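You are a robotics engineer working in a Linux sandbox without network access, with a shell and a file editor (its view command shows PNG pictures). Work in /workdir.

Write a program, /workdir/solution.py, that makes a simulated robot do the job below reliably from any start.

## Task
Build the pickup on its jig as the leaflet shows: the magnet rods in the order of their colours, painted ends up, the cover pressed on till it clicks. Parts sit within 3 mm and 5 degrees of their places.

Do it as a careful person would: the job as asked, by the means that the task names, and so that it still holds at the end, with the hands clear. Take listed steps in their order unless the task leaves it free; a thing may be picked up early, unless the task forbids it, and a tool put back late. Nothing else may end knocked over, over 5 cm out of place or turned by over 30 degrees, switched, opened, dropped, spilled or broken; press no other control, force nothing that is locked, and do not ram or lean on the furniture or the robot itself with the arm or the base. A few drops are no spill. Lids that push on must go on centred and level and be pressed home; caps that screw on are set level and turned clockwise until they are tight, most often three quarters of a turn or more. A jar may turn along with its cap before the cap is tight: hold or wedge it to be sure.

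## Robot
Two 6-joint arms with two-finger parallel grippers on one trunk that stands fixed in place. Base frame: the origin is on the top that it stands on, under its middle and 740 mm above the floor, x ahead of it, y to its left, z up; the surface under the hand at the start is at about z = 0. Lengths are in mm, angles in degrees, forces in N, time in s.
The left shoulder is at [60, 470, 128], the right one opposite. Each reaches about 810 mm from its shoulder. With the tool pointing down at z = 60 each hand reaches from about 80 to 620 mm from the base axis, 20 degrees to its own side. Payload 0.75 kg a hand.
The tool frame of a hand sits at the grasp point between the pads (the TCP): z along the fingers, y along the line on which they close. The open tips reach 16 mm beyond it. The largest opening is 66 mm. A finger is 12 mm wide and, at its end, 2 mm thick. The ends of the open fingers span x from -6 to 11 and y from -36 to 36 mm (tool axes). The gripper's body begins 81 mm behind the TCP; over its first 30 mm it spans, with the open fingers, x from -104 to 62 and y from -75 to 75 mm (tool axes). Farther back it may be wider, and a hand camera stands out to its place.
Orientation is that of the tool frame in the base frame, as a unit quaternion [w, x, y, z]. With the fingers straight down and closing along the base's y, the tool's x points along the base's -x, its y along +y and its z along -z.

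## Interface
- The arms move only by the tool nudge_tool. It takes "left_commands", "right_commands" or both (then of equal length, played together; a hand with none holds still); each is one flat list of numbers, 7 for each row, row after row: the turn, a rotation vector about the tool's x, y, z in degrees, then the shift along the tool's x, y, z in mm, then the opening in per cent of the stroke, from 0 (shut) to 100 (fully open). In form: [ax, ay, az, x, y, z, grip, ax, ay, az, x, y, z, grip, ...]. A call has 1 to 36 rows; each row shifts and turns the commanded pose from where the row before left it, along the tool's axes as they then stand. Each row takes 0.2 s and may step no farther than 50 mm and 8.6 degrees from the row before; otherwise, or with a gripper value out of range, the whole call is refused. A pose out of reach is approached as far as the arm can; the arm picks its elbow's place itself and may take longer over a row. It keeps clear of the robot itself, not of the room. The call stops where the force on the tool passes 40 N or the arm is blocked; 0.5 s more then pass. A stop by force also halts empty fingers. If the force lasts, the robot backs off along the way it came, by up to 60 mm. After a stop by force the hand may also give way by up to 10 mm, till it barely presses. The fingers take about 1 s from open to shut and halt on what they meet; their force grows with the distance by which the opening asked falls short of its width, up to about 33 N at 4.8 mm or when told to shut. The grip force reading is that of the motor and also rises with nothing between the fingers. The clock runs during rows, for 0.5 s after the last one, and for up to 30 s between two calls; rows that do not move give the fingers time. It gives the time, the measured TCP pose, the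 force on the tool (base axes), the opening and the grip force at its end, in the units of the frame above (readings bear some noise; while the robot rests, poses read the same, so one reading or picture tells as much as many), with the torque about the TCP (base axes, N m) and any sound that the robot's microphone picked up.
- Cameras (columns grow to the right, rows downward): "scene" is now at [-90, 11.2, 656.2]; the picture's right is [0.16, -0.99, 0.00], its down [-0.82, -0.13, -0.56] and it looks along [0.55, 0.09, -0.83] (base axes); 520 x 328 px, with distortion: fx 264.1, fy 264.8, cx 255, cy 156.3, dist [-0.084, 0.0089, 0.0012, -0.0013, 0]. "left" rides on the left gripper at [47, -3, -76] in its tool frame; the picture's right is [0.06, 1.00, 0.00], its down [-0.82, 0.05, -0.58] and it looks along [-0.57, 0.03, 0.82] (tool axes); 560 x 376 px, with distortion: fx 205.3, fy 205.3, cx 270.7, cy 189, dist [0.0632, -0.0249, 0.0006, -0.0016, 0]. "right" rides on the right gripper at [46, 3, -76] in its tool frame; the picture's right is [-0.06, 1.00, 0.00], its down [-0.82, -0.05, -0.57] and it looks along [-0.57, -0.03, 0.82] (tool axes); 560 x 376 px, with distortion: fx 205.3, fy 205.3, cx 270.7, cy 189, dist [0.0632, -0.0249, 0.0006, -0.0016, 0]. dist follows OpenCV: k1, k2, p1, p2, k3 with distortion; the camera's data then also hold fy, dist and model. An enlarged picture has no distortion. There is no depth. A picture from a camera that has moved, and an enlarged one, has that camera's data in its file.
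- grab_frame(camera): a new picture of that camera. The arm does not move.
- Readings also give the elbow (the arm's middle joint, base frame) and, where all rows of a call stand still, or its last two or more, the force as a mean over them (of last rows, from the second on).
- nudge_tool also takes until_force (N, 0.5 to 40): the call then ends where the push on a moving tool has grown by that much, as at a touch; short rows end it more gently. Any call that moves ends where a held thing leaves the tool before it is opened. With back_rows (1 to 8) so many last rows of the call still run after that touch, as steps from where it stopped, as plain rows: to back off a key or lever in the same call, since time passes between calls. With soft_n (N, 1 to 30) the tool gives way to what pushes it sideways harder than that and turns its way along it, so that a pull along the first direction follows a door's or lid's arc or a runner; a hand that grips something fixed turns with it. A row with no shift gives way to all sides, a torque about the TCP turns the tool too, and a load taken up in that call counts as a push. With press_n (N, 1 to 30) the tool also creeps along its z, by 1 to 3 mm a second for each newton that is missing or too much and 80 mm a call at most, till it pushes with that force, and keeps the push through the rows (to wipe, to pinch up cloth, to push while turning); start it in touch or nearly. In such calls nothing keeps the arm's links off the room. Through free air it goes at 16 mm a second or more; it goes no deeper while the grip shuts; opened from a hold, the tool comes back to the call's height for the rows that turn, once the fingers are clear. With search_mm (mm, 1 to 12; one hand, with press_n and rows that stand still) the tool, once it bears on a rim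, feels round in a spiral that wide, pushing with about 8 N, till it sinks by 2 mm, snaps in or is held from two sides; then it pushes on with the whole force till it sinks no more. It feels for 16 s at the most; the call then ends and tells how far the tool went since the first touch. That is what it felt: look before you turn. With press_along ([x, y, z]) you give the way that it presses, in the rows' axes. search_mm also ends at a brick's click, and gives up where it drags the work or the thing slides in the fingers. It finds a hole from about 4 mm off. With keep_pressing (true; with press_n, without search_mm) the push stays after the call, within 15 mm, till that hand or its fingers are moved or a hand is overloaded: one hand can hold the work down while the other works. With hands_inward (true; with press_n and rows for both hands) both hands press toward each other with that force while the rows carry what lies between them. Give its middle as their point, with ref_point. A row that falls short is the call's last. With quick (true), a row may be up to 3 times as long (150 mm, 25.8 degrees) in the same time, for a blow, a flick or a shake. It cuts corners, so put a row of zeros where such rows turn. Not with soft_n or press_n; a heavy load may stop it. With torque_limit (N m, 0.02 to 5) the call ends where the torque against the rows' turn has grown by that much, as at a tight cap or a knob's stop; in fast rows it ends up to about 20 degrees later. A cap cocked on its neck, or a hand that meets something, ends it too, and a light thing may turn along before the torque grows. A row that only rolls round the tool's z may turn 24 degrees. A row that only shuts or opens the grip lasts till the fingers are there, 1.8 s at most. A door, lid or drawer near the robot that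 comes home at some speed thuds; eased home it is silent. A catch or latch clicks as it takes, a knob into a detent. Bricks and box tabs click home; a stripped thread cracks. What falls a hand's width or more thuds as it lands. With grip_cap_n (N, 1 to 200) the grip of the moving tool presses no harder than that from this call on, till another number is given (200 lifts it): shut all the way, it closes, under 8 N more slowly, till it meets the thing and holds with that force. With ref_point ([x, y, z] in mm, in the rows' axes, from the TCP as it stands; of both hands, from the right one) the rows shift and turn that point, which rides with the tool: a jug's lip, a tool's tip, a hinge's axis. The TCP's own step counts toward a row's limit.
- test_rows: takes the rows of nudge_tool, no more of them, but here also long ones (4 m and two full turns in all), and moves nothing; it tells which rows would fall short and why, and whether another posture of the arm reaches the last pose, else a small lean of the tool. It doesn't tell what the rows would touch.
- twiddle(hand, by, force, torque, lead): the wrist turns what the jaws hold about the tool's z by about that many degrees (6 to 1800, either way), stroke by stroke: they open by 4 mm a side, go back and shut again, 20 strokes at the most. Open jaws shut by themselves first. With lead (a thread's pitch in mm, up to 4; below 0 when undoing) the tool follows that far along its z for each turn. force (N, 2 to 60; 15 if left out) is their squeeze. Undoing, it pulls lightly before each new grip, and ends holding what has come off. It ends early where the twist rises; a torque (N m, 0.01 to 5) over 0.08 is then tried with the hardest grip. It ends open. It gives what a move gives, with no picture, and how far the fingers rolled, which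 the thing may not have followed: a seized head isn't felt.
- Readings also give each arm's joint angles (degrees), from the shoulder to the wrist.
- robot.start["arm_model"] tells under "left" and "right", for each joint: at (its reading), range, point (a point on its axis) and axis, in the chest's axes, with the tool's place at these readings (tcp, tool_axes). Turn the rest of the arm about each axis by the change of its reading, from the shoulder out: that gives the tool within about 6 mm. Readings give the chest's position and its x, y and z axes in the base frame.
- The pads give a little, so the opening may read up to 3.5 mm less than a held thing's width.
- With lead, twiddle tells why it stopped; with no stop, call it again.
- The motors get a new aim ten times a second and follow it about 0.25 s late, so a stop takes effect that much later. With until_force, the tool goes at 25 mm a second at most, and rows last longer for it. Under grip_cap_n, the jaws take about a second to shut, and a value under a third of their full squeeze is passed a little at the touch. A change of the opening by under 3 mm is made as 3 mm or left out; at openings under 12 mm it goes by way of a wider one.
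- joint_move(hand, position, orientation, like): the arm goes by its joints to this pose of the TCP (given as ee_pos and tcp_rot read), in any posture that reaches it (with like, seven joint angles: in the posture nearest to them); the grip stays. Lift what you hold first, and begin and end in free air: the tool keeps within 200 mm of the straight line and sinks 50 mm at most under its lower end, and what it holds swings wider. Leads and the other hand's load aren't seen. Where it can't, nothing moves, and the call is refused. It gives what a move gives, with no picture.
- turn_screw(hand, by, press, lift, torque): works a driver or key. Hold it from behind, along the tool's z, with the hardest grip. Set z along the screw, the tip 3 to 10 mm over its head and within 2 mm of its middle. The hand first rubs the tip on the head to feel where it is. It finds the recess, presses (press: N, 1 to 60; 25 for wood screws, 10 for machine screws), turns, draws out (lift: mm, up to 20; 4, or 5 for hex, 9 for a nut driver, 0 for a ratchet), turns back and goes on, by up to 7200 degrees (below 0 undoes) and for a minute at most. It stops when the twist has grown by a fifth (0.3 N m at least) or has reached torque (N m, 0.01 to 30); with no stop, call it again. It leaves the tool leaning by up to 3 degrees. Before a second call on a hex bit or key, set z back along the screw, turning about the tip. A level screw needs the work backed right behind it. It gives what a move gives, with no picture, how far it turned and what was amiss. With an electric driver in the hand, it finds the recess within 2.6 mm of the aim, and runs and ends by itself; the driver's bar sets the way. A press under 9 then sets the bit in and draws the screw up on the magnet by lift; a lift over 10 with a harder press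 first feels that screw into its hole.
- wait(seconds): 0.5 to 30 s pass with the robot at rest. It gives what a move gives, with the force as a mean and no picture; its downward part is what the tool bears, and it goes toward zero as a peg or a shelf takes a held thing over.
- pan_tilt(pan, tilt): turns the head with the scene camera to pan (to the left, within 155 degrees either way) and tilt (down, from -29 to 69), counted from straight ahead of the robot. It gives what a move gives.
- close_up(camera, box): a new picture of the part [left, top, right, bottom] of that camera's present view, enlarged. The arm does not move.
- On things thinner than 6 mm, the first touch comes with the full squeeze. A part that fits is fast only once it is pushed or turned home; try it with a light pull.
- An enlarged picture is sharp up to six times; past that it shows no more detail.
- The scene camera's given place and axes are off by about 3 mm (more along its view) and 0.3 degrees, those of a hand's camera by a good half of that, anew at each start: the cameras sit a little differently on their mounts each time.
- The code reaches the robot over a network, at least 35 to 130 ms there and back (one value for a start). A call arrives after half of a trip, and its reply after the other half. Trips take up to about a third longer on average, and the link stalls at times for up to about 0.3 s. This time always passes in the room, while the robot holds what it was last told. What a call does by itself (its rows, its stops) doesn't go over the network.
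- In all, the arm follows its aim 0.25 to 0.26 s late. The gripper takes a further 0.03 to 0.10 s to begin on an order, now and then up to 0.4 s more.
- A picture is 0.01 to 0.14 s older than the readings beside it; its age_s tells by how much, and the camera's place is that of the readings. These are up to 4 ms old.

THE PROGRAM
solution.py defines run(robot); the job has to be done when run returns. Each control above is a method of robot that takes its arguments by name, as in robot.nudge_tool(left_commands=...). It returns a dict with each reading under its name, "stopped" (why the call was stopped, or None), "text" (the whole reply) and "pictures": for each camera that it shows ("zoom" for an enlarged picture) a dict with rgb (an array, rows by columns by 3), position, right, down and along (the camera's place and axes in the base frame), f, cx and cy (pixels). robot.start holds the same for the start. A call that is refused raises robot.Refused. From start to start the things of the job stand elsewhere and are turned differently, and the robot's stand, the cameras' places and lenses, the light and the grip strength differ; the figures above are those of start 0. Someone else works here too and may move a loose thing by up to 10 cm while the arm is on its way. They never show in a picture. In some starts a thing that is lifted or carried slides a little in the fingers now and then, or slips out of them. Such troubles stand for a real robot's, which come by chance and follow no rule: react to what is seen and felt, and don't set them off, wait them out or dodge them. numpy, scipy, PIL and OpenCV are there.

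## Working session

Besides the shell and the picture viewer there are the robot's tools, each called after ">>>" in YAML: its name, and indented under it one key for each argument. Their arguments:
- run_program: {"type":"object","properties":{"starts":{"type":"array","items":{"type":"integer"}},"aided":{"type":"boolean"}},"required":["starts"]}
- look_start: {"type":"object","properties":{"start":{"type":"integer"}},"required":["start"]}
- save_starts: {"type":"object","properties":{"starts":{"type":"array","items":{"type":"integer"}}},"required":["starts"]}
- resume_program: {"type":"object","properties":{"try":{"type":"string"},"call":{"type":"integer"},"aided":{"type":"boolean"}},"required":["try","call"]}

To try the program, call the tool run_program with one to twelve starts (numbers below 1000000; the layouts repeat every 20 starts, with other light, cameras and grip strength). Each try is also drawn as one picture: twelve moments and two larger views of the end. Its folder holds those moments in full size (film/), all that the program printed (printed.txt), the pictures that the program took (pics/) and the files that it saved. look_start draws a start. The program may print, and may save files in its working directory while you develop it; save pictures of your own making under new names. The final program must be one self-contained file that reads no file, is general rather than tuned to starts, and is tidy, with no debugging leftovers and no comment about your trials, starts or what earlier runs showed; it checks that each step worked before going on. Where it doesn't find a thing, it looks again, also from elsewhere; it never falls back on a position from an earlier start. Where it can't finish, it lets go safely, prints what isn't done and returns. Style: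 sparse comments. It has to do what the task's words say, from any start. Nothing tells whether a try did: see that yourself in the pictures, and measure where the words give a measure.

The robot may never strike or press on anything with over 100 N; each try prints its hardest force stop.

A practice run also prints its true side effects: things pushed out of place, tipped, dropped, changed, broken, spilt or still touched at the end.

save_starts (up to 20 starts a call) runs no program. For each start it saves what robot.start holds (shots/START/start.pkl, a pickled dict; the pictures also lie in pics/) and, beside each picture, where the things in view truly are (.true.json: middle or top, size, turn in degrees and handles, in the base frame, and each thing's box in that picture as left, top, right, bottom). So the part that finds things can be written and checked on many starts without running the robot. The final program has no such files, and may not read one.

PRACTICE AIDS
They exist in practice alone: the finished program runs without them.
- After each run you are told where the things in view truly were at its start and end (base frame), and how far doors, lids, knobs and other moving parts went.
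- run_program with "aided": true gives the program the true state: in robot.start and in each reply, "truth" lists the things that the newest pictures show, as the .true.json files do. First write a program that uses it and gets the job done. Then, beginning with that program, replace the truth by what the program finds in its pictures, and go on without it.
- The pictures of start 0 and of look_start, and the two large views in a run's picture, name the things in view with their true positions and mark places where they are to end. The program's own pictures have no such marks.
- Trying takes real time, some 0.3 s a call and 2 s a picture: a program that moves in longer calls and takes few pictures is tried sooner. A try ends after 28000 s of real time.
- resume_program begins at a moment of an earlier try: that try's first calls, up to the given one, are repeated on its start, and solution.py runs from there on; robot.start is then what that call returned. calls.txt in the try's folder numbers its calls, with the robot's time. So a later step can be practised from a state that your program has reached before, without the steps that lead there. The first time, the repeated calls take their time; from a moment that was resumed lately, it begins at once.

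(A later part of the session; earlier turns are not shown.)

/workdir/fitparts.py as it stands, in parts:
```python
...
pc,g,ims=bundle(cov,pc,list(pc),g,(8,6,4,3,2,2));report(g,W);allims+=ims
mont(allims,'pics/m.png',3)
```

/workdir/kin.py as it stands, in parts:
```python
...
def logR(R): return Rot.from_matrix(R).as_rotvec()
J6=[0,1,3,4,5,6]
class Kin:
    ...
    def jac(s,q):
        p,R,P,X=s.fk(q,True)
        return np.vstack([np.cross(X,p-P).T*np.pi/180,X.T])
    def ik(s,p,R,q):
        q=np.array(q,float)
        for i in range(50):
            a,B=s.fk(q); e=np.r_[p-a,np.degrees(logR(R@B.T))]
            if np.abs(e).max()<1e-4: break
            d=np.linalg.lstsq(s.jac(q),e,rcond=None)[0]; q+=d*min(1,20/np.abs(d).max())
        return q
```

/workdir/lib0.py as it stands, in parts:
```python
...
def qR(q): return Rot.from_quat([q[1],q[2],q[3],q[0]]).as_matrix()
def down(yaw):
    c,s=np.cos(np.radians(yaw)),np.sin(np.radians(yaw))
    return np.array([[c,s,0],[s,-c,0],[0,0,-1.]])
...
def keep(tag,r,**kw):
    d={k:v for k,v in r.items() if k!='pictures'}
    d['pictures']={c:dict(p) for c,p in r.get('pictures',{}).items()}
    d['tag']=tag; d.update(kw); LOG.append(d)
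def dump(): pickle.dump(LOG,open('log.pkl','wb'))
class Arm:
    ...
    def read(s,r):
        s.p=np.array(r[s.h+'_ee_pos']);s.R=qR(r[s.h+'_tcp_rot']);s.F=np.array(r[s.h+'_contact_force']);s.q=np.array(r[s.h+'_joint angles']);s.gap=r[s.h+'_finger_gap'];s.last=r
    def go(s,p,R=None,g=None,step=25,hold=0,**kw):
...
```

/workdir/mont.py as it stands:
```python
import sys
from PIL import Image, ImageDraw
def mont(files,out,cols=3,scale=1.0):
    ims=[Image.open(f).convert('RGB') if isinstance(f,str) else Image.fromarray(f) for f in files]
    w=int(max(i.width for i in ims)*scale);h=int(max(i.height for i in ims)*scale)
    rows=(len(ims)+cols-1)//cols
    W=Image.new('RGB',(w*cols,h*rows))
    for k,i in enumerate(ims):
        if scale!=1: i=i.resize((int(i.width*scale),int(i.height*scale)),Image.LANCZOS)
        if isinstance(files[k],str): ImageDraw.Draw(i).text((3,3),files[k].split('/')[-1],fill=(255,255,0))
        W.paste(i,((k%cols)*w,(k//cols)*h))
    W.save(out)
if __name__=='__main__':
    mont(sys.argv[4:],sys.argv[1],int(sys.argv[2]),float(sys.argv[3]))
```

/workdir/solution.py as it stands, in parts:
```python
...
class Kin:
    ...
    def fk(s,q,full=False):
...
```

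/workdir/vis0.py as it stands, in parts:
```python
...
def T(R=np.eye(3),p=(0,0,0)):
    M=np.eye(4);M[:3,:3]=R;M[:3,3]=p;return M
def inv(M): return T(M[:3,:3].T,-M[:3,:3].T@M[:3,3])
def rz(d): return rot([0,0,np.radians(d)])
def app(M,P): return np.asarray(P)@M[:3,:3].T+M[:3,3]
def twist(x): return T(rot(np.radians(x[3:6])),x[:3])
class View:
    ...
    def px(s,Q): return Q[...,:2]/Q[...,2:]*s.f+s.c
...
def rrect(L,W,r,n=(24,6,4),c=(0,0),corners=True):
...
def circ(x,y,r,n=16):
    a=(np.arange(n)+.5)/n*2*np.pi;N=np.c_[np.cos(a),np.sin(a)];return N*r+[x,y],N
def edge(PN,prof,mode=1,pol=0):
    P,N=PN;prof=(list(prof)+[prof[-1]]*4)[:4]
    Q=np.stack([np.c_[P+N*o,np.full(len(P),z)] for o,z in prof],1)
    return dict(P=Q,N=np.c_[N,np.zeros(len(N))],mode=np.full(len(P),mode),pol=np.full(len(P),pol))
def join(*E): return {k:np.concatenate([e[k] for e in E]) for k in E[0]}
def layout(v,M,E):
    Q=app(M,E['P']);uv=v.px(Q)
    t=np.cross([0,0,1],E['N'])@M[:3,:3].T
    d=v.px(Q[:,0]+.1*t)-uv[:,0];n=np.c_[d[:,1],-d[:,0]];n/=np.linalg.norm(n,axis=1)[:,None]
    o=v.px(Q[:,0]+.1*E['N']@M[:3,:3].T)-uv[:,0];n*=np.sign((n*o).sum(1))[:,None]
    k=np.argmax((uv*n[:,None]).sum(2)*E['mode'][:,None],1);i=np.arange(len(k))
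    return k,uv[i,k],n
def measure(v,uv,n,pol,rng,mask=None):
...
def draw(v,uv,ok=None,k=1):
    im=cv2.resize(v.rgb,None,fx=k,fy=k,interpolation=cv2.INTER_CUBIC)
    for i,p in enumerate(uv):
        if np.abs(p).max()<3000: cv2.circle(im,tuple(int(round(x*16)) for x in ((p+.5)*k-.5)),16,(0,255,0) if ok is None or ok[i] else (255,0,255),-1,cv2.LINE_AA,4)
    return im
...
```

```bash
cd /workdir; cat > vis1.py <<'EOF'
from vis0 import *
def jig_model():
    E=[edge(rrect(124,80,3,(24,16,2),corners=False),[(-1.5,-12),(-.44,-12.44),(0,-13.5),(0,-25)]),
       edge(rrect(60,6,0,(20,5,1),c=(0,-33),corners=False),[(0,-11.9)]),
       edge(rrect(93.6,18,1,(24,8,1),corners=False),[(-.15,-.15)])]
    for s in (1,-1): E.append(edge(circ(s*39,0,1.5,10),[(0,1.),(0,5.8),(-1,8.3)]))
    return join(*E)
def orient(v,step):
    im=cv2.GaussianBlur(v.img,(0,0),step*.5)[::step,::step]
    gx=cv2.Sobel(im,cv2.CV_32F,1,0,scale=.125);gy=cv2.Sobel(im,cv2.CV_32F,0,1,scale=.125)
    e=(gx*gx+gy*gy).sum(2)+25
    return [cv2.GaussianBlur(x.sum(2)/e,(0,0),.8) for x in (gx*gx-gy*gy,2*gx*gy)]
def coarse(v,E,poses,rad,step=3):
    a,b=orient(v,step);r=int(rad/step);H,W=a.shape
    a=np.pad(a,2*r+1);b=np.pad(b,2*r+1);best=(-1,None)
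    for M in poses:
        k,uv,n=layout(v,M,E);ij=np.round(uv/step).astype(int);S=np.zeros((2*r+1,2*r+1),np.float32)
        for (i,j),c,s in zip(ij,n[:,0]**2-n[:,1]**2,2*n[:,0]*n[:,1]):
            if -r<=i<W+r and -r<=j<H+r: S+=c*a[j+r+1:j+3*r+2,i+r+1:i+3*r+2]+s*b[j+r+1:j+3*r+2,i+r+1:i+3*r+2]
        j,i=np.unravel_index(S.argmax(),S.shape)
        if S[j,i]/len(uv)>best[0]:
            N=M.copy();N[:2,3]+=np.array([i-r,j-r])*step*M[2,3]/v.f;best=(S[j,i]/len(uv),N)
    return best
def refine(vs,E,M,sig=(10,10,10,10,10,10),ranges=(8,6,4,3,2,2),masks=None):
    M0=M.copy();i=np.arange(len(E['N']))
    for rng in ranges:
        obs=[]
        for vi,v in enumerate(vs):
            k,uv,n=layout(v,M,E);d,ok=measure(v,uv,n,E['pol'],rng,masks[vi] if masks else None)
            obs.append((v,E['P'][i,k][ok],(uv+d[:,None]*n)[ok],n[ok]))
        for it in range(4):
            Js=[];rs=[]
            for v,P,t,n in obs:
                Q=app(M,P);rs.append(((t-v.px(Q))*n).sum(1))
                g=np.c_[n,-(n*Q[:,:2]).sum(1)/Q[:,2]]*(v.f/Q[:,2:])@M[:3,:3]
                Js.append(np.c_[g,np.cross(P,g)*np.pi/180])
            J=np.vstack(Js);r=np.concatenate(rs);w=1/(1+(r/max(.4,rng/4))**2)**2
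            D=inv(M)@M0;e=np.r_[D[:3,3],np.degrees(logR(D[:3,:3]))];Pi=1/np.array(sig,float)**2
            H=J.T@(J*w[:,None])+np.diag(Pi)
            M=M@twist(np.linalg.solve(H,J.T@(w*r)+Pi*e))
    return M,(np.abs(r)<1).sum(),np.linalg.inv(H)
EOF
cat > cal1.py <<'EOF'
from vis1 import *
from kin import *
from mont import mont
import sys
E=jig_model();out={}
for run,jig in (('008_start0',[275,40,35]),('008_start11',[225,-60,35])):
    L=pickle.load(open(f'runs/{run}/log.pkl','rb'));S=L[0];W=T(rz(-90),jig);ims=[];D=[]
    for r in L:
        if 'state' not in r: continue
        v=View(r['pictures']['zoom']);h=r['hand'];M=inv(v.cam)@W
        sc,M1=coarse(v,E,[M@T(rz(a)) for a in (-4,-2,0,2,4)],60)
        M2,n,C=refine([v],E,M1)
        if r['tag']=='big': ims.append(draw(v,layout(v,M2,E)[1]))
        D.append(dict(tag=r['tag'],h=h,cam=v.cam,true=W@inv(M2),n=n,C=C,state=r['state'],cp=r['cp'],cR=r['cR'],sc=sc))
    out[run]=(S,D)
    print(run,[d['n'] for d in D if d['tag']=='big'],np.sqrt(np.diag(D[0]['C'])))
    mont(ims[:12],f'pics/m{run[-1]}.png',4,.7)
pickle.dump(out,open('cal1.pkl','wb'))
EOF
time python3 cal1.py
cat > cal2.py <<'EOF'
from vis1 import *
from kin import *
from lib0 import qR
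out=pickle.load(open('cal1.pkl','rb'))
for run,(S,D) in list(out.items())[:1]:
  for h in ('left','right'):
    K=Kin(S,h);DD=[d for d in D if d['h']==h]
    Ms=[inv(T(qR(d['state'][h+'_tcp_rot']),d['state'][h+'_ee_pos']))@d['cam'] for d in DD]
    mount=T(Rot.from_matrix([m[:3,:3] for m in Ms]).mean().as_matrix(),np.mean([m[:3,3] for m in Ms],0))
    print(run,h,mount[:3,3])
    for d in DD:
        q=np.array(d['state'][h+'_joint angles'])[J6]
        a=d['cam']@inv(mount);b=d['true']@inv(mount)
        qr=K.ik(a[:3,3],a[:3,:3],q);qt=K.ik(b[:3,3],b[:3,:3],q);qc=K.ik(d['cp'],d['cR'],q)
        if h=='left' or d['tag']=='big': print(d['tag'],'true-read',qt-qr,b[:3,3]-a[:3,3],'cmd-read',qc-qr)
EOF
python3 cal2.py
```

```text
008_start0 [np.int64(155), np.int64(165), np.int64(158), np.int64(127), np.int64(156), np.int64(97), np.int64(128), np.int64(123), np.int64(170), np.int64(154), np.int64(181), np.int64(142), np.int64(153), np.int64(167), np.int64(126), np.int64(81), np.int64(64), np.int64(116), np.int64(106), np.int64(90), np.int64(137), np.int64(164)] [0.08 0.06 0.21 0.21 0.25 0.08]
008_start11 [np.int64(127), np.int64(149), np.int64(143), np.int64(122), np.int64(114), np.int64(58), np.int64(137), np.int64(111), np.int64(135), np.int64(116), np.int64(126), np.int64(118), np.int64(141), np.int64(150), np.int64(139), np.int64(133), np.int64(81), np.int64(167), np.int64(143), np.int64(139), np.int64(138), np.int64(142)] [0.11 0.06 0.64 0.52 0.36 0.09]
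008_start0 left [ 46.13  -2.73 -76.35]
j0 true-read [-1.13 -0.45  0.41  2.51  0.09 -0.77] [0.05 2.2  1.79] cmd-read [ 0.19 -0.35  0.68  0.46 -0.33 -0.23]
j0 true-read [-1.15 -0.7   0.81  2.55 -0.27 -0.82] [-0.1   2.65  1.86] cmd-read [-0.19 -0.4   0.73  0.37 -0.03 -0.11]
j0 true-read [-1.23 -0.76  0.96  2.67 -0.49 -0.89] [0.1  2.66 1.67] cmd-read [-0.11 -0.36  0.66  0.18 -0.2  -0.09]
j0 true-read [-1.19 -0.79  0.99  2.61 -0.51 -0.84] [-0.08  2.64  1.69] cmd-read [-0.41 -0.36  0.63  0.3  -0.21 -0.08]
j0 true-read [-1.2  -0.87  1.12  2.58 -0.63 -0.86] [-0.02  2.85  1.75] cmd-read [ 0.12 -0.39  0.66  0.44 -0.48 -0.18]
j0 true-read [-1.09 -0.77  0.96  2.47 -0.45 -0.77] [-0.4   2.6   1.64] cmd-read [ 0.24 -0.38  0.66  0.45 -0.29 -0.18]
j1 true-read [-1.2  -0.7   0.89  2.61 -0.39 -0.86] [0.04 2.62 1.55] cmd-read [-0.39  0.11  0.7   0.26 -0.35 -0.2 ]
j1 true-read [-1.13 -0.71  0.86  2.48 -0.36 -0.75] [-0.1   2.51  1.81] cmd-read [-0.37 -1.08  0.66  0.28 -0.19 -0.21]
j1 true-read [-1.21 -0.73  0.89  2.65 -0.38 -0.91] [0.   2.62 1.81] cmd-read [-0.37 -1.52  0.6   0.29 -0.15 -0.26]
j1 true-read [-1.16 -0.64  0.71  2.57 -0.22 -0.85] [-0.05  2.4   1.84] cmd-read [-0.35 -1.39  0.56  0.31 -0.44 -0.24]
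j1 true-read [-1.15 -0.66  0.76  2.52 -0.26 -0.8 ] [-0.02  2.52  1.79] cmd-read [-0.36 -0.2   0.38  0.32 -0.02 -0.26]
j1 true-read [-1.17 -0.72  0.89  2.54 -0.38 -0.86] [-0.04  2.67  1.64] cmd-read [-0.35  0.    0.42  0.42 -0.42 -0.27]
j2 true-read [-1.15 -0.5   0.53  2.5  -0.02 -0.81] [-0.04  2.33  1.6 ] cmd-read [-0.33 -0.81  1.06  0.4  -0.3  -0.24]
j2 true-read [-1.14 -0.54  0.58  2.51 -0.07 -0.8 ] [-0.12  2.29  1.72] cmd-read [-0.3  -0.79  0.23  0.26 -0.45 -0.24]
j2 true-read [-1.27 -0.68  0.84  2.74 -0.36 -0.95] [0.29 2.61 1.65] cmd-read [-0.22 -0.75  0.55  0.27 -0.65 -0.1 ]
j2 true-read [-1.2  -0.78  0.98  2.62 -0.52 -0.88] [0.17 2.59 1.79] cmd-read [-0.22 -0.72  0.28  0.35 -0.49 -0.11]
j2 true-read [-1.19 -0.81  1.08  2.61 -0.61 -0.89] [0.02 2.73 1.45] cmd-read [-0.2  -0.73  0.63  0.5  -0.09 -0.1 ]
j2 true-read [-1.13 -0.72  0.83  2.46 -0.31 -0.79] [-0.14  2.59  1.94] cmd-read [-0.2  -0.78  0.75  0.48 -0.09 -0.15]
j3 true-read [-1.3  -0.89  1.14  2.71 -0.63 -1.  ] [0.5  2.83 2.21] cmd-read [-0.22 -0.76 -0.07  0.74 -0.13 -0.18]
j3 true-read [-1.22 -0.6   0.65  2.63 -0.14 -0.88] [0.22 2.36 2.1 ] cmd-read [-0.19 -0.71 -0.01  0.31  0.01 -0.16]
j3 true-read [-1.11 -0.63  0.73  2.45 -0.23 -0.81] [-0.21  2.47  1.61] cmd-read [-0.17 -0.7   0.24  0.06 -0.35 -0.12]
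j3 true-read [-1.14 -0.7   0.85  2.52 -0.37 -0.81] [-0.26  2.74  1.29] cmd-read [-0.18 -0.71  0.36  0.24 -0.33 -0.15]
j3 true-read [-1.1  -0.75  0.91  2.46 -0.38 -0.78] [-0.4   2.7   1.64] cmd-read [-0.15 -0.75  0.68  0.37 -0.29 -0.13]
j3 true-read [-1.11 -0.61  0.7   2.44 -0.21 -0.77] [-0.04  2.28  1.78] cmd-read [-0.16 -0.7   0.67  0.64 -0.53 -0.14]
j4 true-read [-1.08 -0.57  0.66  2.43 -0.19 -0.72] [-0.45  2.08  1.52] cmd-read [-0.15 -0.73  0.72  0.36 -0.46 -0.12]
j4 true-read [-1.21 -0.7   0.85  2.59 -0.36 -0.86] [0.08 2.59 1.7 ] cmd-read [-0.17 -0.71  0.53  0.37  0.01 -0.15]
j4 true-read [-1.22 -0.75  0.93  2.63 -0.41 -0.86] [0.14 2.82 1.73] cmd-read [-0.16 -0.72  0.56  0.34 -0.7  -0.13]
j4 true-read [-1.23 -0.86  1.1   2.62 -0.59 -0.9 ] [0.38 3.09 1.8 ] cmd-read [-0.17 -0.71  0.52  0.3  -0.27 -0.16]
j4 true-read [-1.18 -0.87  1.16  2.59 -0.64 -0.88] [-0.09  2.94  1.58] cmd-read [-0.14 -0.71  0.59  0.3  -0.17 -0.13]
j4 true-read [-1.2  -0.63  0.71  2.6  -0.23 -0.9 ] [0.02 2.38 1.8 ] cmd-read [-0.14 -0.68  0.51  0.36 -0.47 -0.13]
j5 true-read [-1.21 -0.62  0.75  2.56 -0.24 -0.91] [0.28 2.7  1.48] cmd-read [-0.16 -0.69  0.61  0.38 -0.28  0.09]
j5 true-read [-1.22 -0.62  0.7   2.6  -0.2  -0.88] [0.27 2.58 1.8 ] cmd-read [-0.15 -0.69  0.54  0.38 -0.22 -0.58]
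j5 true-read [-1.14 -0.69  0.81  2.52 -0.32 -0.83] [-0.1   2.46  1.84] cmd-read [-0.13 -0.65  0.45  0.37 -0.14 -0.58]
j5 true-read [-1.17 -0.6   0.71  2.55 -0.21 -0.84] [0.06 2.5  1.56] cmd-read [-0.14 -0.65  0.5   0.37 -0.19 -0.6 ]
j5 true-read [-1.16 -0.66  0.76  2.53 -0.31 -0.82] [0.04 2.35 1.82] cmd-read [-0.13 -0.6   0.37  0.38 -0.16  0.18]
j5 true-read [-1.17 -0.67  0.8   2.53 -0.3  -0.85] [0.04 2.58 1.68] cmd-read [-0.14 -0.62  0.43  0.39 -0.35 -0.12]
big true-read [-1.12 -0.6   0.58  2.45 -0.02 -0.73] [-0.04  2.52  2.19] cmd-read [-0.12 -0.41  0.43  0.24 -0.14 -0.3 ]
big true-read [-1.49 -0.53  0.62  2.86  0.1  -1.19] [1.2  3.85 1.47] cmd-read [-0.18 -0.33  0.83  0.51 -0.45  0.24]
big true-read [-1.65 -0.79  1.04  3.13  0.04 -1.48] [0.82 5.42 1.58] cmd-read [-0.2  -0.38  1.03  0.39 -0.69 -0.07]
big true-read [-0.72 -0.32 -0.73  1.49  1.26  0.4 ] [0.85 0.67 8.55] cmd-read [-0.33  0.06  1.19  0.34 -0.63 -1.  ]
big true-read [-0.17  1.84 -3.51  0.61  3.48 -0.75] [-1.01 -0.99  2.92] cmd-read [ 0.26 -0.97  1.44  0.46 -0.61  0.05]
big true-read [-1.42 -1.02  1.28  3.09 -0.64 -1.35] [3.38 4.49 3.89] cmd-read [-0.29  0.22  0.76  0.78 -0.42 -0.74]
big true-read [-1.27 -0.87  1.15  2.62 -0.65 -1.25] [1.07 1.36 4.09] cmd-read [-0.21  0.44  0.55  0.52 -0.19 -0.67]
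big true-read [-1.   -0.77  0.94  2.33 -0.26 -0.55] [-0.73  5.03 -0.82] cmd-read [ 0.32 -0.31  0.71 -0.02 -0.2   0.52]
big true-read [-0.91 -0.87  1.14  2.43 -0.66 -0.54] [-1.6   2.05  1.66] cmd-read [-0.22  0.33  0.5   0.18 -0.24 -0.19]
big true-read [ 0.11  1.66 -3.68  0.91  3.29 -0.2 ] [-3.22 -3.01  5.28] cmd-read [ 0.19 -0.31 -0.25  0.29  0.49  0.14]
big true-read [-1.21 -0.33  0.47  2.59 -0.24 -0.93] [-1.69  2.33 -1.97] cmd-read [-0.27  0.1  -0.38  0.08  0.74  0.22]
008_start0 right [ 45.63   2.89 -76.25]
big true-read [-0.52 -2.05  3.35  2.55 -2.73 -2.81] [-4.04  0.22  2.45] cmd-read [-0.08 -0.27  0.77  0.08 -0.48 -0.11]
big true-read [-0.79 -1.2   1.74  2.92 -1.39 -2.86] [-2.58  0.46  2.69] cmd-read [-0.14 -0.3   1.59  0.17 -0.99 -0.02]
big true-read [-0.99 -0.8   1.05  3.15 -0.83 -3.1 ] [-1.41  0.3   2.54] cmd-read [-0.22 -0.37  0.42  0.13  0.08  0.12]
big true-read [-0.23 -0.7   0.15  1.73 -0.11 -1.99] [-2.61  1.83  7.96] cmd-read [-0.12 -1.32  3.18 -0.25 -1.68 -0.85]
big true-read [ 0.87 -6.48 11.59 -1.85 -7.83 -4.05] [-5.83 -0.03  1.08] cmd-read [ 10.41  -1.27   0.07 -29.29   8.75 -78.33]
big true-read [-0.43 -1.36  3.18  0.55 -3.09 -0.83] [-0.63 -3.61 -4.35] cmd-read [  -6.38   -4.39    3.89   37.02  -11.14 -100.92]
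big true-read [-1.01 -3.44  6.25  3.53 -3.62 -2.22] [-1.52 -1.19 -0.18] cmd-read [  6.75 -24.8   39.88  -4.65 -25.36 -67.5 ]
big true-read [-0.76 -0.69  0.55  2.81 -0.71 -2.97] [ 2.42 -0.06  5.77] cmd-read [  2.    32.49 -64.94  -3.49  68.4  -59.28]
big true-read [-0.25 -0.03 -0.25  2.39 -1.3  -2.15] [-2.04  7.14  2.4 ] cmd-read [  3.04  10.52 -25.9    3.79  27.36 -77.88]
big true-read [-1.19 -1.35  1.8   3.44 -1.54 -3.5 ] [-1.49 -0.85  3.9 ] cmd-read [  3.94  31.82 -65.14  -9.18  48.67 -76.43]
big true-read [-0.81 -0.34  0.16  3.05 -0.19 -2.89] [-1.41  3.59  6.36] cmd-read [  2.35  10.06 -24.63 -39.09  36.73 -73.5 ]
real	0m5.877s
user	0m5.750s
sys	0m0.256s
```

```bash
cd /workdir; python3 - <<'EOF'
import pickle
for run in ('008_start0','008_start11'):
    L=pickle.load(open(f'runs/{run}/log.pkl','rb'))
    for i,r in enumerate(L):
        if r.get('stopped'): print(run,i,r['stopped'],r['cp'],r[r['hand']+'_ee_pos'],r[r['hand']+'_joint angles'],r['left_ee_pos'])
    print([l for l in L[-1]['text'].split('\n')[17:]])
EOF
```

```text
["right joints allow a turn about the tool's z of: [120.0, -230.0]", 'chest position: [0.1, 0.1, 128.1]', 'chest axes: [[1.0, 0.0, 0.0], [0.0, 1.0, 0.0], [0.0, 0.0, 1.0]]', 'head pan, tilt: [9.2, 56.1]']
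["right joints allow a turn about the tool's z of: [190.0, -150.0]", 'chest position: [0.1, -0.0, 128.0]', 'chest axes: [[1.0, 0.0, 0.0], [0.0, 1.0, 0.0], [0.0, 0.0, 1.0]]', 'head pan, tilt: [-26.8, 56.3]']
```

View /workdir/pics/m0.png

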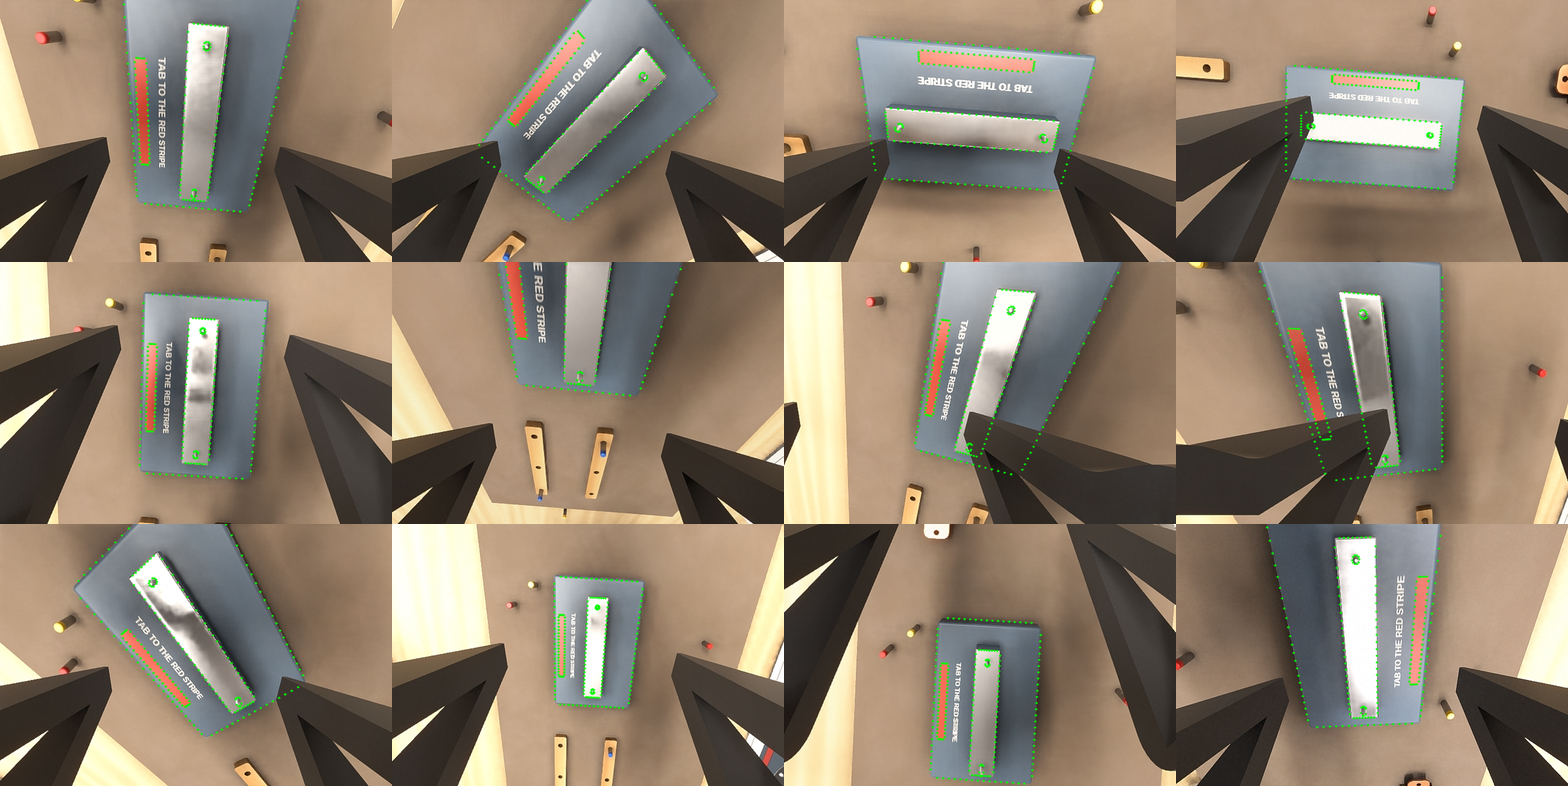

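```bash
cd /workdir; python3 - <<'EOF'
import pickle,re,numpy as np
from lib0 import *
for run in ('008_start0','008_start11'):
    L=pickle.load(open(f'runs/{run}/log.pkl','rb'))
    c=0
    for i,r in enumerate(L):
        if r['tag']!='go': continue
        h=r['hand']
        ex=[l for l in r['text'].split('\n') if not re.match(r'(time_s|left_|right_|chest|head pan|\w+ joints allow)',l)]
        e=np.array(r[h+'_ee_pos'])-r['cp'];a=np.degrees(Rot.from_matrix(qR(r[h+'_tcp_rot'])@r['cR'].T).magnitude())
        if (ex or a>3 or np.linalg.norm(e)>15) and c<5: c+=1;print(run,i,h,r['time_s'],e,round(a,1),r[h+'_joint angles'],ex)
print([k for k in r.keys()])
EOF
```

```text
008_start0 214 right 157.3 [  2.7  -0.9 -11.1] 81.5 [59.0, 59.6, 0.0, 17.4, 21.5, 116.6, 57.7] ['right hand out of reach, approached as far as the arm can: row 2 (row 2: the arm is stretched; short by 2.0 mm and 3.0 degrees)']
008_start0 215 right 158.5 [  2.7  -2.6 -20.6] 81.2 [59.0, 58.4, 0.0, 25.7, 20.3, 111.7, 55.3] []
008_start0 218 right 161.2 [ 38.1 -35.  -27.3] 80.8 [70.5, 34.7, 0.0, 67.0, -23.4, 68.3, 67.9] []
008_start0 219 right 162.5 [ 38.2 -35.5 -18.7] 80.8 [70.5, 34.6, 0.0, 69.6, -24.1, 65.3, 69.5] []
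008_start0 222 right 164.2 [ 51.    2.5 -28.1] 79.9 [70.6, 61.0, 0.0, 14.1, -16.0, 110.0, 56.5] ['right hand out of reach, approached as far as the arm can: row 4 (row 4: the arm is stretched; short by 3.0 mm and 2.0 degrees)']
008_start11 93 left 58.0 [  2.9   1.2 -16.1] 77.8 [64.7, 60.8, 0.0, 16.0, 21.7, 117.3, 60.1] ['left hand out of reach, approached as far as the arm can: row 3 (row 3: the arm is stretched; short by 2.0 mm and 5.0 degrees)']
008_start11 94 left 59.2 [  3.4   0.8 -27.8] 77.7 [64.7, 58.7, 0.0, 26.6, 20.4, 110.2, 57.0] []
008_start11 97 left 61.7 [ 40.5  32.3 -26.1] 77.2 [76.1, 35.3, 0.0, 65.8, -23.7, 69.5, 69.7] []
008_start11 98 left 62.9 [ 41.6  32.9 -16.6] 77.5 [76.2, 35.3, 0.0, 68.2, -24.7, 66.8, 71.5] []
008_start11 101 left 64.8 [ 40.  -10.9 -28.1] 77.2 [68.4, 34.4, 0.0, 64.3, 11.6, 66.3, 52.2] []
['stopped', 'text', 'time_s', 'left_ee_pos', 'left_tcp_rot', 'left_contact_force', 'left_wrist_torque', 'left_finger_gap', 'left_grip_force', 'left_joint angles', 'left_elbow', 'right_ee_pos', 'right_tcp_rot', 'right_contact_force', 'right_wrist_torque', 'right_finger_gap', 'right_grip_force', 'right_joint angles', 'right_elbow', "right joints allow a turn about the tool's z of", 'chest position', 'chest axes', 'head pan, tilt', 'truth', 'pictures', 'tag', 'cp', 'cR', 'hand']
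```

```bash
cd /workdir
cat lib0.py kin_body.txt - > solution.py <<'EOF'
def run(robot):
    S=robot.start
    jig=np.array([t for t in S['truth']['things'] if 'jig' in t['name']][0]['centre']) if isinstance(S['truth'],dict) else np.array([t for t in S['truth'] if 'jig' in t['name']][0]['centre'])
    jig[2]=35
    A={h:Arm(robot,h) for h in ('left','right')}
    keep('start',S)
    h,o,sg='right','left',-1
    a=A[h];K=Kin(S,h)
    A[o].go([260,-sg*240,240],down(180-sg*45))
    a.go(jig+[0,0,120],down(sg*90))
    a.go(jig+[0,0,70],hold=2)
    q0=K.ik(a.cp,a.cR,a.q[J6])
    def play(qs,tag):
        rows=[]
        for q in qs:
            p,R=K.fk(q)
            rows+=[*np.degrees(logR(a.cR.T@R)),*(a.cR.T@(p-a.cp)),100]
            a.cp,a.cR=p,R
        r=robot.nudge_tool(**{h+'_commands':[float(x) for x in rows]});a.read(r)
        keep(tag,r,qc=np.array(qs[-1]),hand=h)
    q=q0.copy()
    for j,st,n in ((0,.06,18),(1,.15,18),(2,.15,18),(4,.15,14)):
        for sg in (1,-1,-1,1):
            for k in range(n):
                q[j]+=sg*st;play([q],'r%d'%j)
    rng=np.random.default_rng(0)
    d=np.array([.35,.85,.8,.4,.45,.45])
    for name,a0,a1,n,rep in (('dA',3,1,20,1),('dB',2,.5,30,1),('dC',1.6,.5,16,2),('dD',4,1,30,1)):
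        for t in range(8):
            play([q0+rng.normal(size=6)*.8]*2,'pre')
            qs=[q0]
            for k in range(n): qs+=[q0+(-1)**k*d*(a0+(a1-a0)*k/(n-1))]*rep
            play(qs+[q0,q0],name)
    dump()
EOF
```

```text
(no output)
```

>>> run_program:
  starts: [0,12]
  aided: true

```text
start 0: the program crashed; ended at 235 s after 277 calls; force stops 0; side effects: none; picture: runs/009_start0/film.png
truly, at the start (base frame, mm): copper base plate middle [230.0, 210.0, 19.0], turned -90.0 degrees; wound bobbin middle [309.0, 248.0, 17.0], turned 111.0 degrees; medium magnet rod middle [216.0, 93.0, 19.0], turned 142.0 degrees; long magnet rod middle [240.0, -176.0, 20.0], turned -90.0 degrees; long magnet rod middle [300.0, -80.0, 20.0], turned -90.0 degrees; short magnet rod middle [195.0, 75.0, 18.0], turned 113.0 degrees; medium magnet rod middle [269.0, -249.0, 10.0], turned -146.0 degrees; white pickup cover middle [413.0, 196.0, 16.0], turned 135.0 degrees; pickup jig middle [275.0, 40.0, 26.0], turned -90.0 degrees; brown parts board middle [295.0, 40.0, 9.0], turned -90.0 degrees; pickup leaflet middle [560.0, 40.0, 133.0], turned -90.0 degrees
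truly, at the end (base frame, mm): copper base plate middle [230.0, 210.0, 19.0], turned -90.0 degrees; wound bobbin middle [309.0, 248.0, 17.0], turned 111.0 degrees; short magnet rod middle [383.0, 50.0, 18.0], turned -156.0 degrees; medium magnet rod middle [216.0, 93.0, 19.0], turned 142.0 degrees; long magnet rod middle [240.0, -176.0, 20.0], turned -90.0 degrees; long magnet rod middle [300.0, -80.0, 20.0], turned -90.0 degrees; short magnet rod middle [195.0, 75.0, 18.0], turned 113.0 degrees; medium magnet rod middle [269.0, -249.0, 10.0], turned -146.0 degrees; white pickup cover middle [413.0, 196.0, 16.0], turned 135.0 degrees; pickup jig middle [275.0, 40.0, 26.0], turned -90.0 degrees; brown parts board middle [295.0, 40.0, 9.0], turned -90.0 degrees; pickup leaflet middle [560.0, 40.0, 133.0], turned -90.0 degrees
Traceback (most recent call last):
  File "solution.py", line 110, in run
    play(qs+[q0,q0],name)
    ~~~~^^^^^^^^^^^^^^^^^
  File "solution.py", line 96, in play
    r=robot.nudge_tool(**{h+'_commands':[float(x) for x in rows]});a.read(r)
Refused: row 3 steps farther than a row can; nothing moved

start 12: the program crashed; ended at 221 s after 277 calls; force stops 0; side effects: none; picture: runs/009_start12/film.png
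truly, at the start (base frame, mm): copper base plate middle [130.0, 160.0, 19.0], turned -90.0 degrees; wound bobbin middle [301.0, 49.0, 17.0], turned -152.0 degrees; short magnet rod middle [250.0, -232.0, 18.0], turned -71.0 degrees; medium magnet rod middle [180.0, -95.0, 19.0], turned 110.0 degrees; long magnet rod middle [200.0, -130.0, 20.0], turned -90.0 degrees; white pickup cover middle [295.0, 131.0, 16.0], turned 127.0 degrees; pickup leaflet middle [464.0, -2.0, 133.0], turned -89.0 degrees; pickup jig middle [175.0, -10.0, 26.0], turned -90.0 degrees; brown parts board middle [195.0, -10.0, 9.0], turned -90.0 degrees
truly, at the end (base frame, mm): copper base plate middle [130.0, 160.0, 19.0], turned -90.0 degrees; wound bobbin middle [301.0, 49.0, 17.0], turned -152.0 degrees; short magnet rod middle [250.0, -232.0, 18.0], turned -71.0 degrees; medium magnet rod middle [180.0, -95.0, 19.0], turned 110.0 degrees; long magnet rod middle [200.0, -130.0, 20.0], turned -90.0 degrees; white pickup cover middle [295.0, 131.0, 16.0], turned 127.0 degrees; pickup jig middle [175.0, -10.0, 26.0], turned -90.0 degrees; brown parts board middle [195.0, -10.0, 9.0], turned -90.0 degrees; pickup leaflet middle [464.0, -2.0, 133.0], turned -89.0 degrees
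Traceback (most recent call last):
  File "solution.py", line 110, in run
    play(qs+[q0,q0],name)
    ~~~~^^^^^^^^^^^^^^^^^
  File "solution.py", line 96, in play
    r=robot.nudge_tool(**{h+'_commands':[float(x) for x in rows]});a.read(r)
Refused: row 3 steps farther than a row can; nothing moved
```

```bash
cd /workdir; python3 -c "import matplotlib; print(matplotlib.__version__)"; cat > fr1.py <<'EOF'
import pickle,numpy as np,cv2
from kin import *
from lib0 import qR
np.set_printoptions(precision=2,suppress=True,linewidth=200)
def est(K,r,h):
    q0=np.array(r[h+'_joint angles'])[J6];p=np.array(r[h+'_ee_pos']);R=qR(r[h+'_tcp_rot']);a,B=K.fk(q0)
    J=np.vstack([K.jac(q0),np.eye(6)*.5]);e=np.r_[p-a,np.degrees(logR(R@B.T)),np.zeros(6)]
    return q0+np.linalg.lstsq(J,e,rcond=None)[0]
def plot(xs,ys,title,W=380,H=300):
    im=np.full((H,W,3),255,np.uint8);x=np.array(xs);y=np.array(ys);x0,x1=x.min(),x.max();y0,y1=y.min(),y.max()
    P=np.c_[15+(x-x0)/(x1-x0+1e-9)*(W-30),H-15-(y-y0)/(y1-y0+1e-9)*(H-40)].astype(np.int32)
    cv2.polylines(im,[P],False,(200,0,0),1,cv2.LINE_AA)
    for p in P: cv2.circle(im,tuple(map(int,p)),2,(0,0,200),-1)
    cv2.putText(im,'%s x %.2f..%.2f y %.2f..%.2f'%(title,x0,x1,y0,y1),(3,14),0,.42,(0,0,0));return im
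if __name__=='__main__':
  rows=[]
  for run in ('009_start0','009_start12'):
    L=pickle.load(open(f'runs/{run}/log.pkl','rb'));K=Kin(L[0],'right');ims=[]
    for j in (0,1,2,4):
        R=[r for r in L if r['tag']=='r%d'%j];c=np.array([r['qc'][j] for r in R]);m=np.array([est(K,r,'right')[j] for r in R])
        ims.append(plot(c-c[-1],m-c[-1],'j%d'%j))
    rows.append(np.hstack(ims))
    for t in ('pre','dA','dB','dC','dD'):
        R=[r for r in L if r['tag']==t];e=np.array([est(K,r,'right')-r['qc'] for r in R]);p=np.array([r['right_ee_pos'] for r in R])
        print(run,t,e.mean(0),e.std(0),p.std(0),np.array([r['right_contact_force'] for r in R]).mean(0))
  cv2.imwrite('pics/m.png',np.vstack(rows))
EOF
python3 fr1.py
```

```text
Traceback (most recent call last):
  File "<string>", line 1, in <module>
    import matplotlib; print(matplotlib.__version__)
    ^^^^^^^^^^^^^^^^^
ModuleNotFoundError: No module named 'matplotlib'
Traceback (most recent call last):
  File "/workdir/fr1.py", line 18, in <module>
    L=pickle.load(open(f'runs/{run}/log.pkl','rb'));K=Kin(L[0],'right');ims=[]
                  ~~~~^^^^^^^^^^^^^^^^^^^^^^^^^^^^
FileNotFoundError: [Errno 2] No such file or directory: 'runs/009_start0/log.pkl'
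```

View /workdir/pics/m.png

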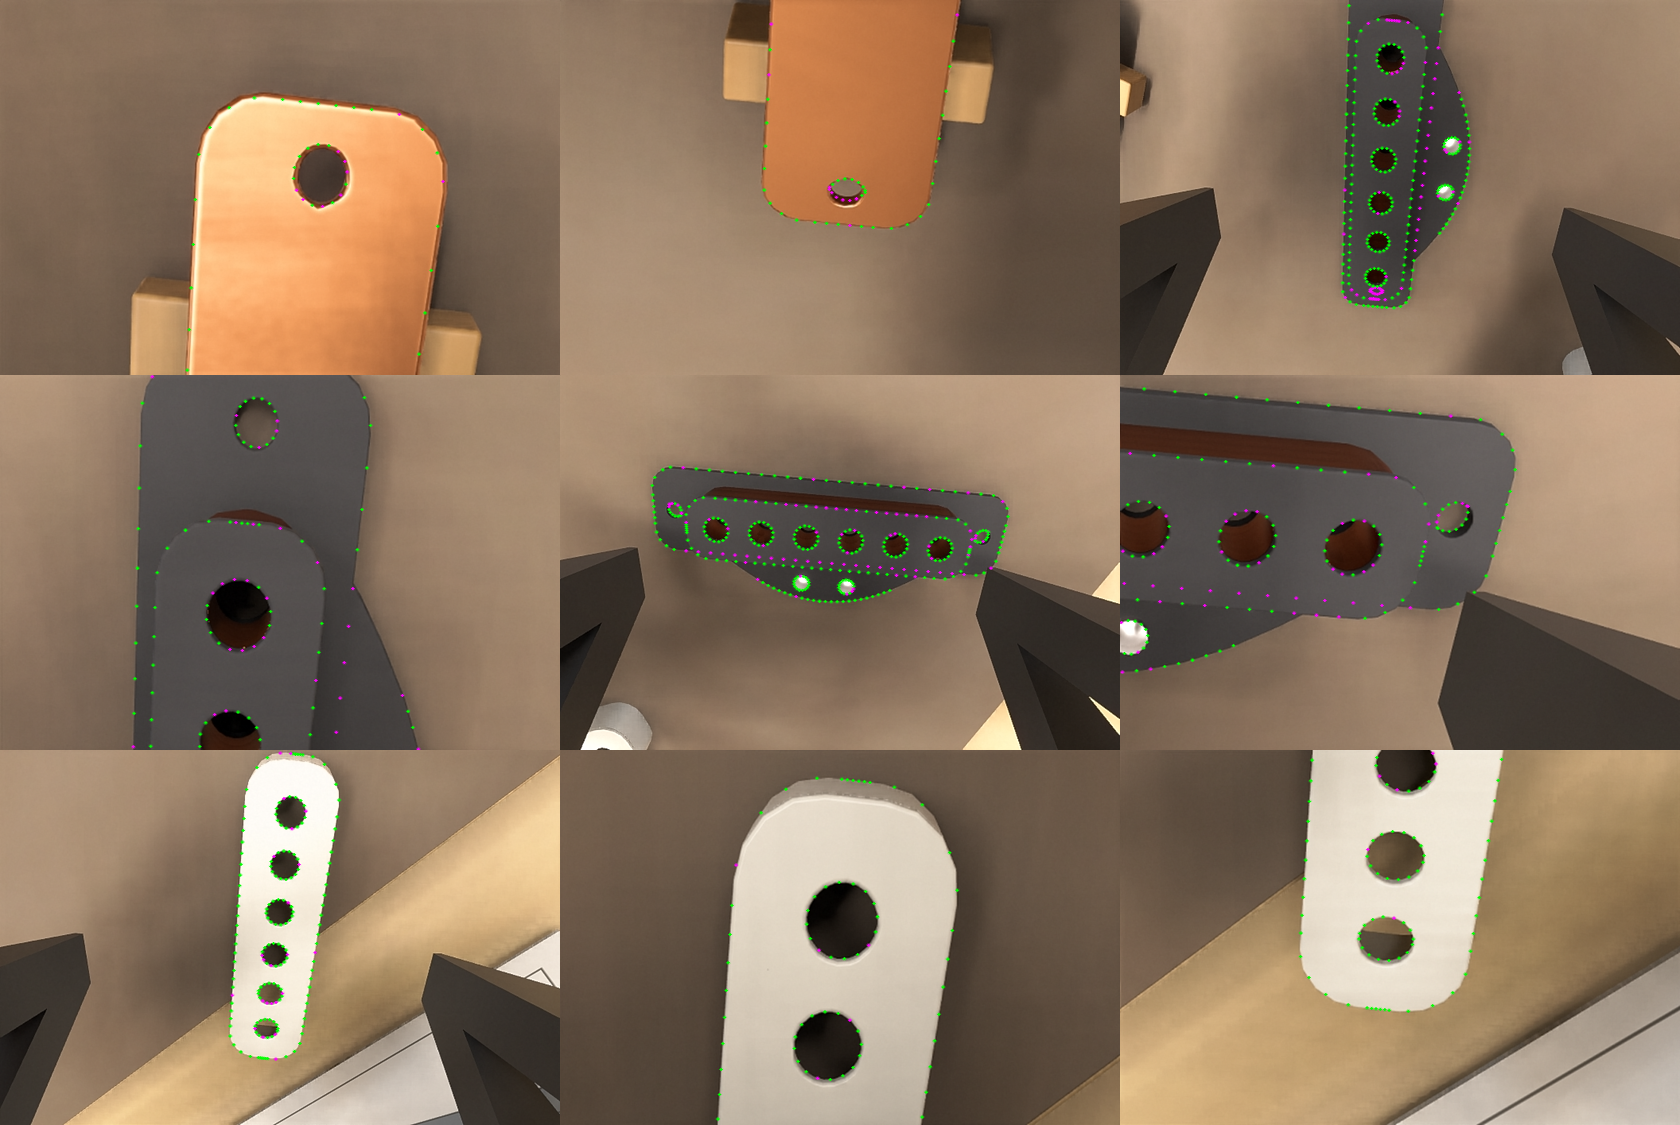

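```bash
cd /workdir; python3 - <<'EOF'
s=open('solution.py').read()
s=s.replace("def run(robot):","def run(robot):\n    try: run_(robot)\n    finally: dump()\ndef run_(robot):")
s=s.replace("d=np.array([.35,.85,.8,.4,.45,.45])","d=np.array([.35,.85,-.8,.4,.45,.45])")
s=s.replace("(('dA',3,1,20,1),('dB',2,.5,30,1),('dC',1.6,.5,16,2),('dD',4,1,30,1))","(('dA',3,1,20,1),('dB',2,.5,30,1),('dC',1.6,.5,16,2),('dD',2.5,.8,12,1))")
s=s.replace("for t in range(8):","for t in range(6):").replace("for sg in (1,-1,-1,1):","for sg in (1,-1,-1):")
s=s.replace("rng.normal(size=6)*.8","rng.uniform(-1,1,size=6)*1.3")
open('solution.py','w').write(s)
EOF
```

```text
(no output)
```

>>> run_program:
  starts: [0,12,11,10]
  aided: true

```text
start 0: the program ran to its end; ended at 344 s after 255 calls; force stops 0; side effects: none; picture: runs/010_start0/film.png
truly, at the start (base frame, mm): copper base plate middle [230.0, 210.0, 19.0], turned -90.0 degrees; wound bobbin middle [309.0, 248.0, 17.0], turned 111.0 degrees; medium magnet rod middle [216.0, 93.0, 19.0], turned 142.0 degrees; long magnet rod middle [240.0, -176.0, 20.0], turned -90.0 degrees; long magnet rod middle [300.0, -80.0, 20.0], turned -90.0 degrees; short magnet rod middle [195.0, 75.0, 18.0], turned 113.0 degrees; medium magnet rod middle [269.0, -249.0, 10.0], turned -146.0 degrees; white pickup cover middle [413.0, 196.0, 16.0], turned 135.0 degrees; pickup jig middle [275.0, 40.0, 26.0], turned -90.0 degrees; brown parts board middle [295.0, 40.0, 9.0], turned -90.0 degrees; pickup leaflet middle [560.0, 40.0, 133.0], turned -90.0 degrees
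truly, at the end (base frame, mm): copper base plate middle [230.0, 210.0, 19.0], turned -90.0 degrees; wound bobbin middle [309.0, 248.0, 17.0], turned 111.0 degrees; short magnet rod middle [383.0, 50.0, 18.0], turned -156.0 degrees; medium magnet rod middle [216.0, 93.0, 19.0], turned 142.0 degrees; long magnet rod middle [240.0, -176.0, 20.0], turned -90.0 degrees; long magnet rod middle [300.0, -80.0, 20.0], turned -90.0 degrees; short magnet rod middle [195.0, 75.0, 18.0], turned 113.0 degrees; medium magnet rod middle [269.0, -249.0, 10.0], turned -146.0 degrees; white pickup cover middle [413.0, 196.0, 16.0], turned 135.0 degrees; pickup jig middle [275.0, 40.0, 26.0], turned -90.0 degrees; brown parts board middle [295.0, 40.0, 9.0], turned -90.0 degrees; pickup leaflet middle [560.0, 40.0, 133.0], turned -90.0 degrees

start 12: the program ran to its end; ended at 332 s after 255 calls; force stops 0; side effects: none; picture: runs/010_start12/film.png
truly, at the start (base frame, mm): copper base plate middle [130.0, 160.0, 19.0], turned -90.0 degrees; wound bobbin middle [301.0, 49.0, 17.0], turned -152.0 degrees; short magnet rod middle [250.0, -232.0, 18.0], turned -71.0 degrees; medium magnet rod middle [180.0, -95.0, 19.0], turned 110.0 degrees; long magnet rod middle [200.0, -130.0, 20.0], turned -90.0 degrees; white pickup cover middle [295.0, 131.0, 16.0], turned 127.0 degrees; pickup leaflet middle [464.0, -2.0, 133.0], turned -89.0 degrees; pickup jig middle [175.0, -10.0, 26.0], turned -90.0 degrees; brown parts board middle [195.0, -10.0, 9.0], turned -90.0 degrees
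truly, at the end (base frame, mm): copper base plate middle [130.0, 160.0, 19.0], turned -90.0 degrees; wound bobbin middle [301.0, 49.0, 17.0], turned -152.0 degrees; short magnet rod middle [250.0, -232.0, 18.0], turned -71.0 degrees; medium magnet rod middle [180.0, -95.0, 19.0], turned 110.0 degrees; long magnet rod middle [200.0, -130.0, 20.0], turned -90.0 degrees; white pickup cover middle [295.0, 131.0, 16.0], turned 127.0 degrees; pickup jig middle [175.0, -10.0, 26.0], turned -90.0 degrees; brown parts board middle [195.0, -10.0, 9.0], turned -90.0 degrees; pickup leaflet middle [464.0, -2.0, 133.0], turned -89.0 degrees

start 11: the program ran to its end; ended at 329 s after 255 calls; force stops 0; side effects: none; picture: runs/010_start11/film.png
truly, at the start (base frame, mm): copper base plate middle [180.0, 110.0, 19.0], turned -90.0 degrees; wound bobbin middle [350.0, -59.0, 17.0], turned -107.0 degrees; short magnet rod middle [237.0, 23.0, 18.0], turned 125.0 degrees; medium magnet rod middle [165.0, -21.0, 19.0], turned -118.0 degrees; long magnet rod middle [250.0, -180.0, 20.0], turned -90.0 degrees; short magnet rod middle [167.0, -59.0, 18.0], turned -23.0 degrees; medium magnet rod middle [275.0, -245.0, 19.0], turned -56.0 degrees; white pickup cover middle [326.0, -157.0, 16.0], turned -147.0 degrees; pickup leaflet middle [507.0, -21.0, 133.0], turned -88.0 degrees; pickup jig middle [225.0, -60.0, 26.0], turned -90.0 degrees; brown parts board middle [245.0, -60.0, 9.0], turned -90.0 degrees
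truly, at the end (base frame, mm): copper base plate middle [180.0, 110.0, 19.0], turned -90.0 degrees; wound bobbin middle [350.0, -59.0, 17.0], turned -107.0 degrees; short magnet rod middle [237.0, 23.0, 18.0], turned 125.0 degrees; long magnet rod middle [250.0, -180.0, 20.0], turned -90.0 degrees; short magnet rod middle [167.0, -59.0, 18.0], turned -23.0 degrees; medium magnet rod middle [275.0, -245.0, 19.0], turned -56.0 degrees; white pickup cover middle [326.0, -157.0, 16.0], turned -147.0 degrees; pickup jig middle [225.0, -60.0, 26.0], turned -90.0 degrees; brown parts board middle [245.0, -60.0, 9.0], turned -90.0 degrees; pickup leaflet middle [507.0, -21.0, 133.0], turned -88.0 degrees

start 10: the program ran to its end; ended at 333 s after 255 calls; force stops 0; side effects: none; picture: runs/010_start10/film.png
truly, at the start (base frame, mm): copper base plate middle [180.0, 210.0, 19.0], turned -90.0 degrees; wound bobbin middle [322.0, 139.0, 17.0], turned 120.0 degrees; short magnet rod middle [385.0, 18.0, 9.0], turned -26.0 degrees; long magnet rod middle [250.0, -80.0, 20.0], turned -90.0 degrees; white pickup cover middle [349.0, 257.0, 16.0], turned 174.0 degrees; pickup leaflet middle [515.0, 31.0, 133.0], turned -89.0 degrees; pickup jig middle [225.0, 40.0, 26.0], turned -90.0 degrees; brown parts board middle [245.0, 40.0, 9.0], turned -90.0 degrees
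truly, at the end (base frame, mm): copper base plate middle [180.0, 210.0, 19.0], turned -90.0 degrees; wound bobbin middle [322.0, 139.0, 17.0], turned 120.0 degrees; short magnet rod middle [385.0, 18.0, 9.0], turned -26.0 degrees; long magnet rod middle [250.0, -80.0, 20.0], turned -90.0 degrees; short magnet rod middle [141.0, -24.0, 18.0], turned -157.0 degrees; white pickup cover middle [349.0, 257.0, 16.0], turned 174.0 degrees; pickup jig middle [225.0, 40.0, 26.0], turned -90.0 degrees; brown parts board middle [245.0, 40.0, 9.0], turned -90.0 degrees; pickup leaflet middle [515.0, 31.0, 133.0], turned -89.0 degrees
```

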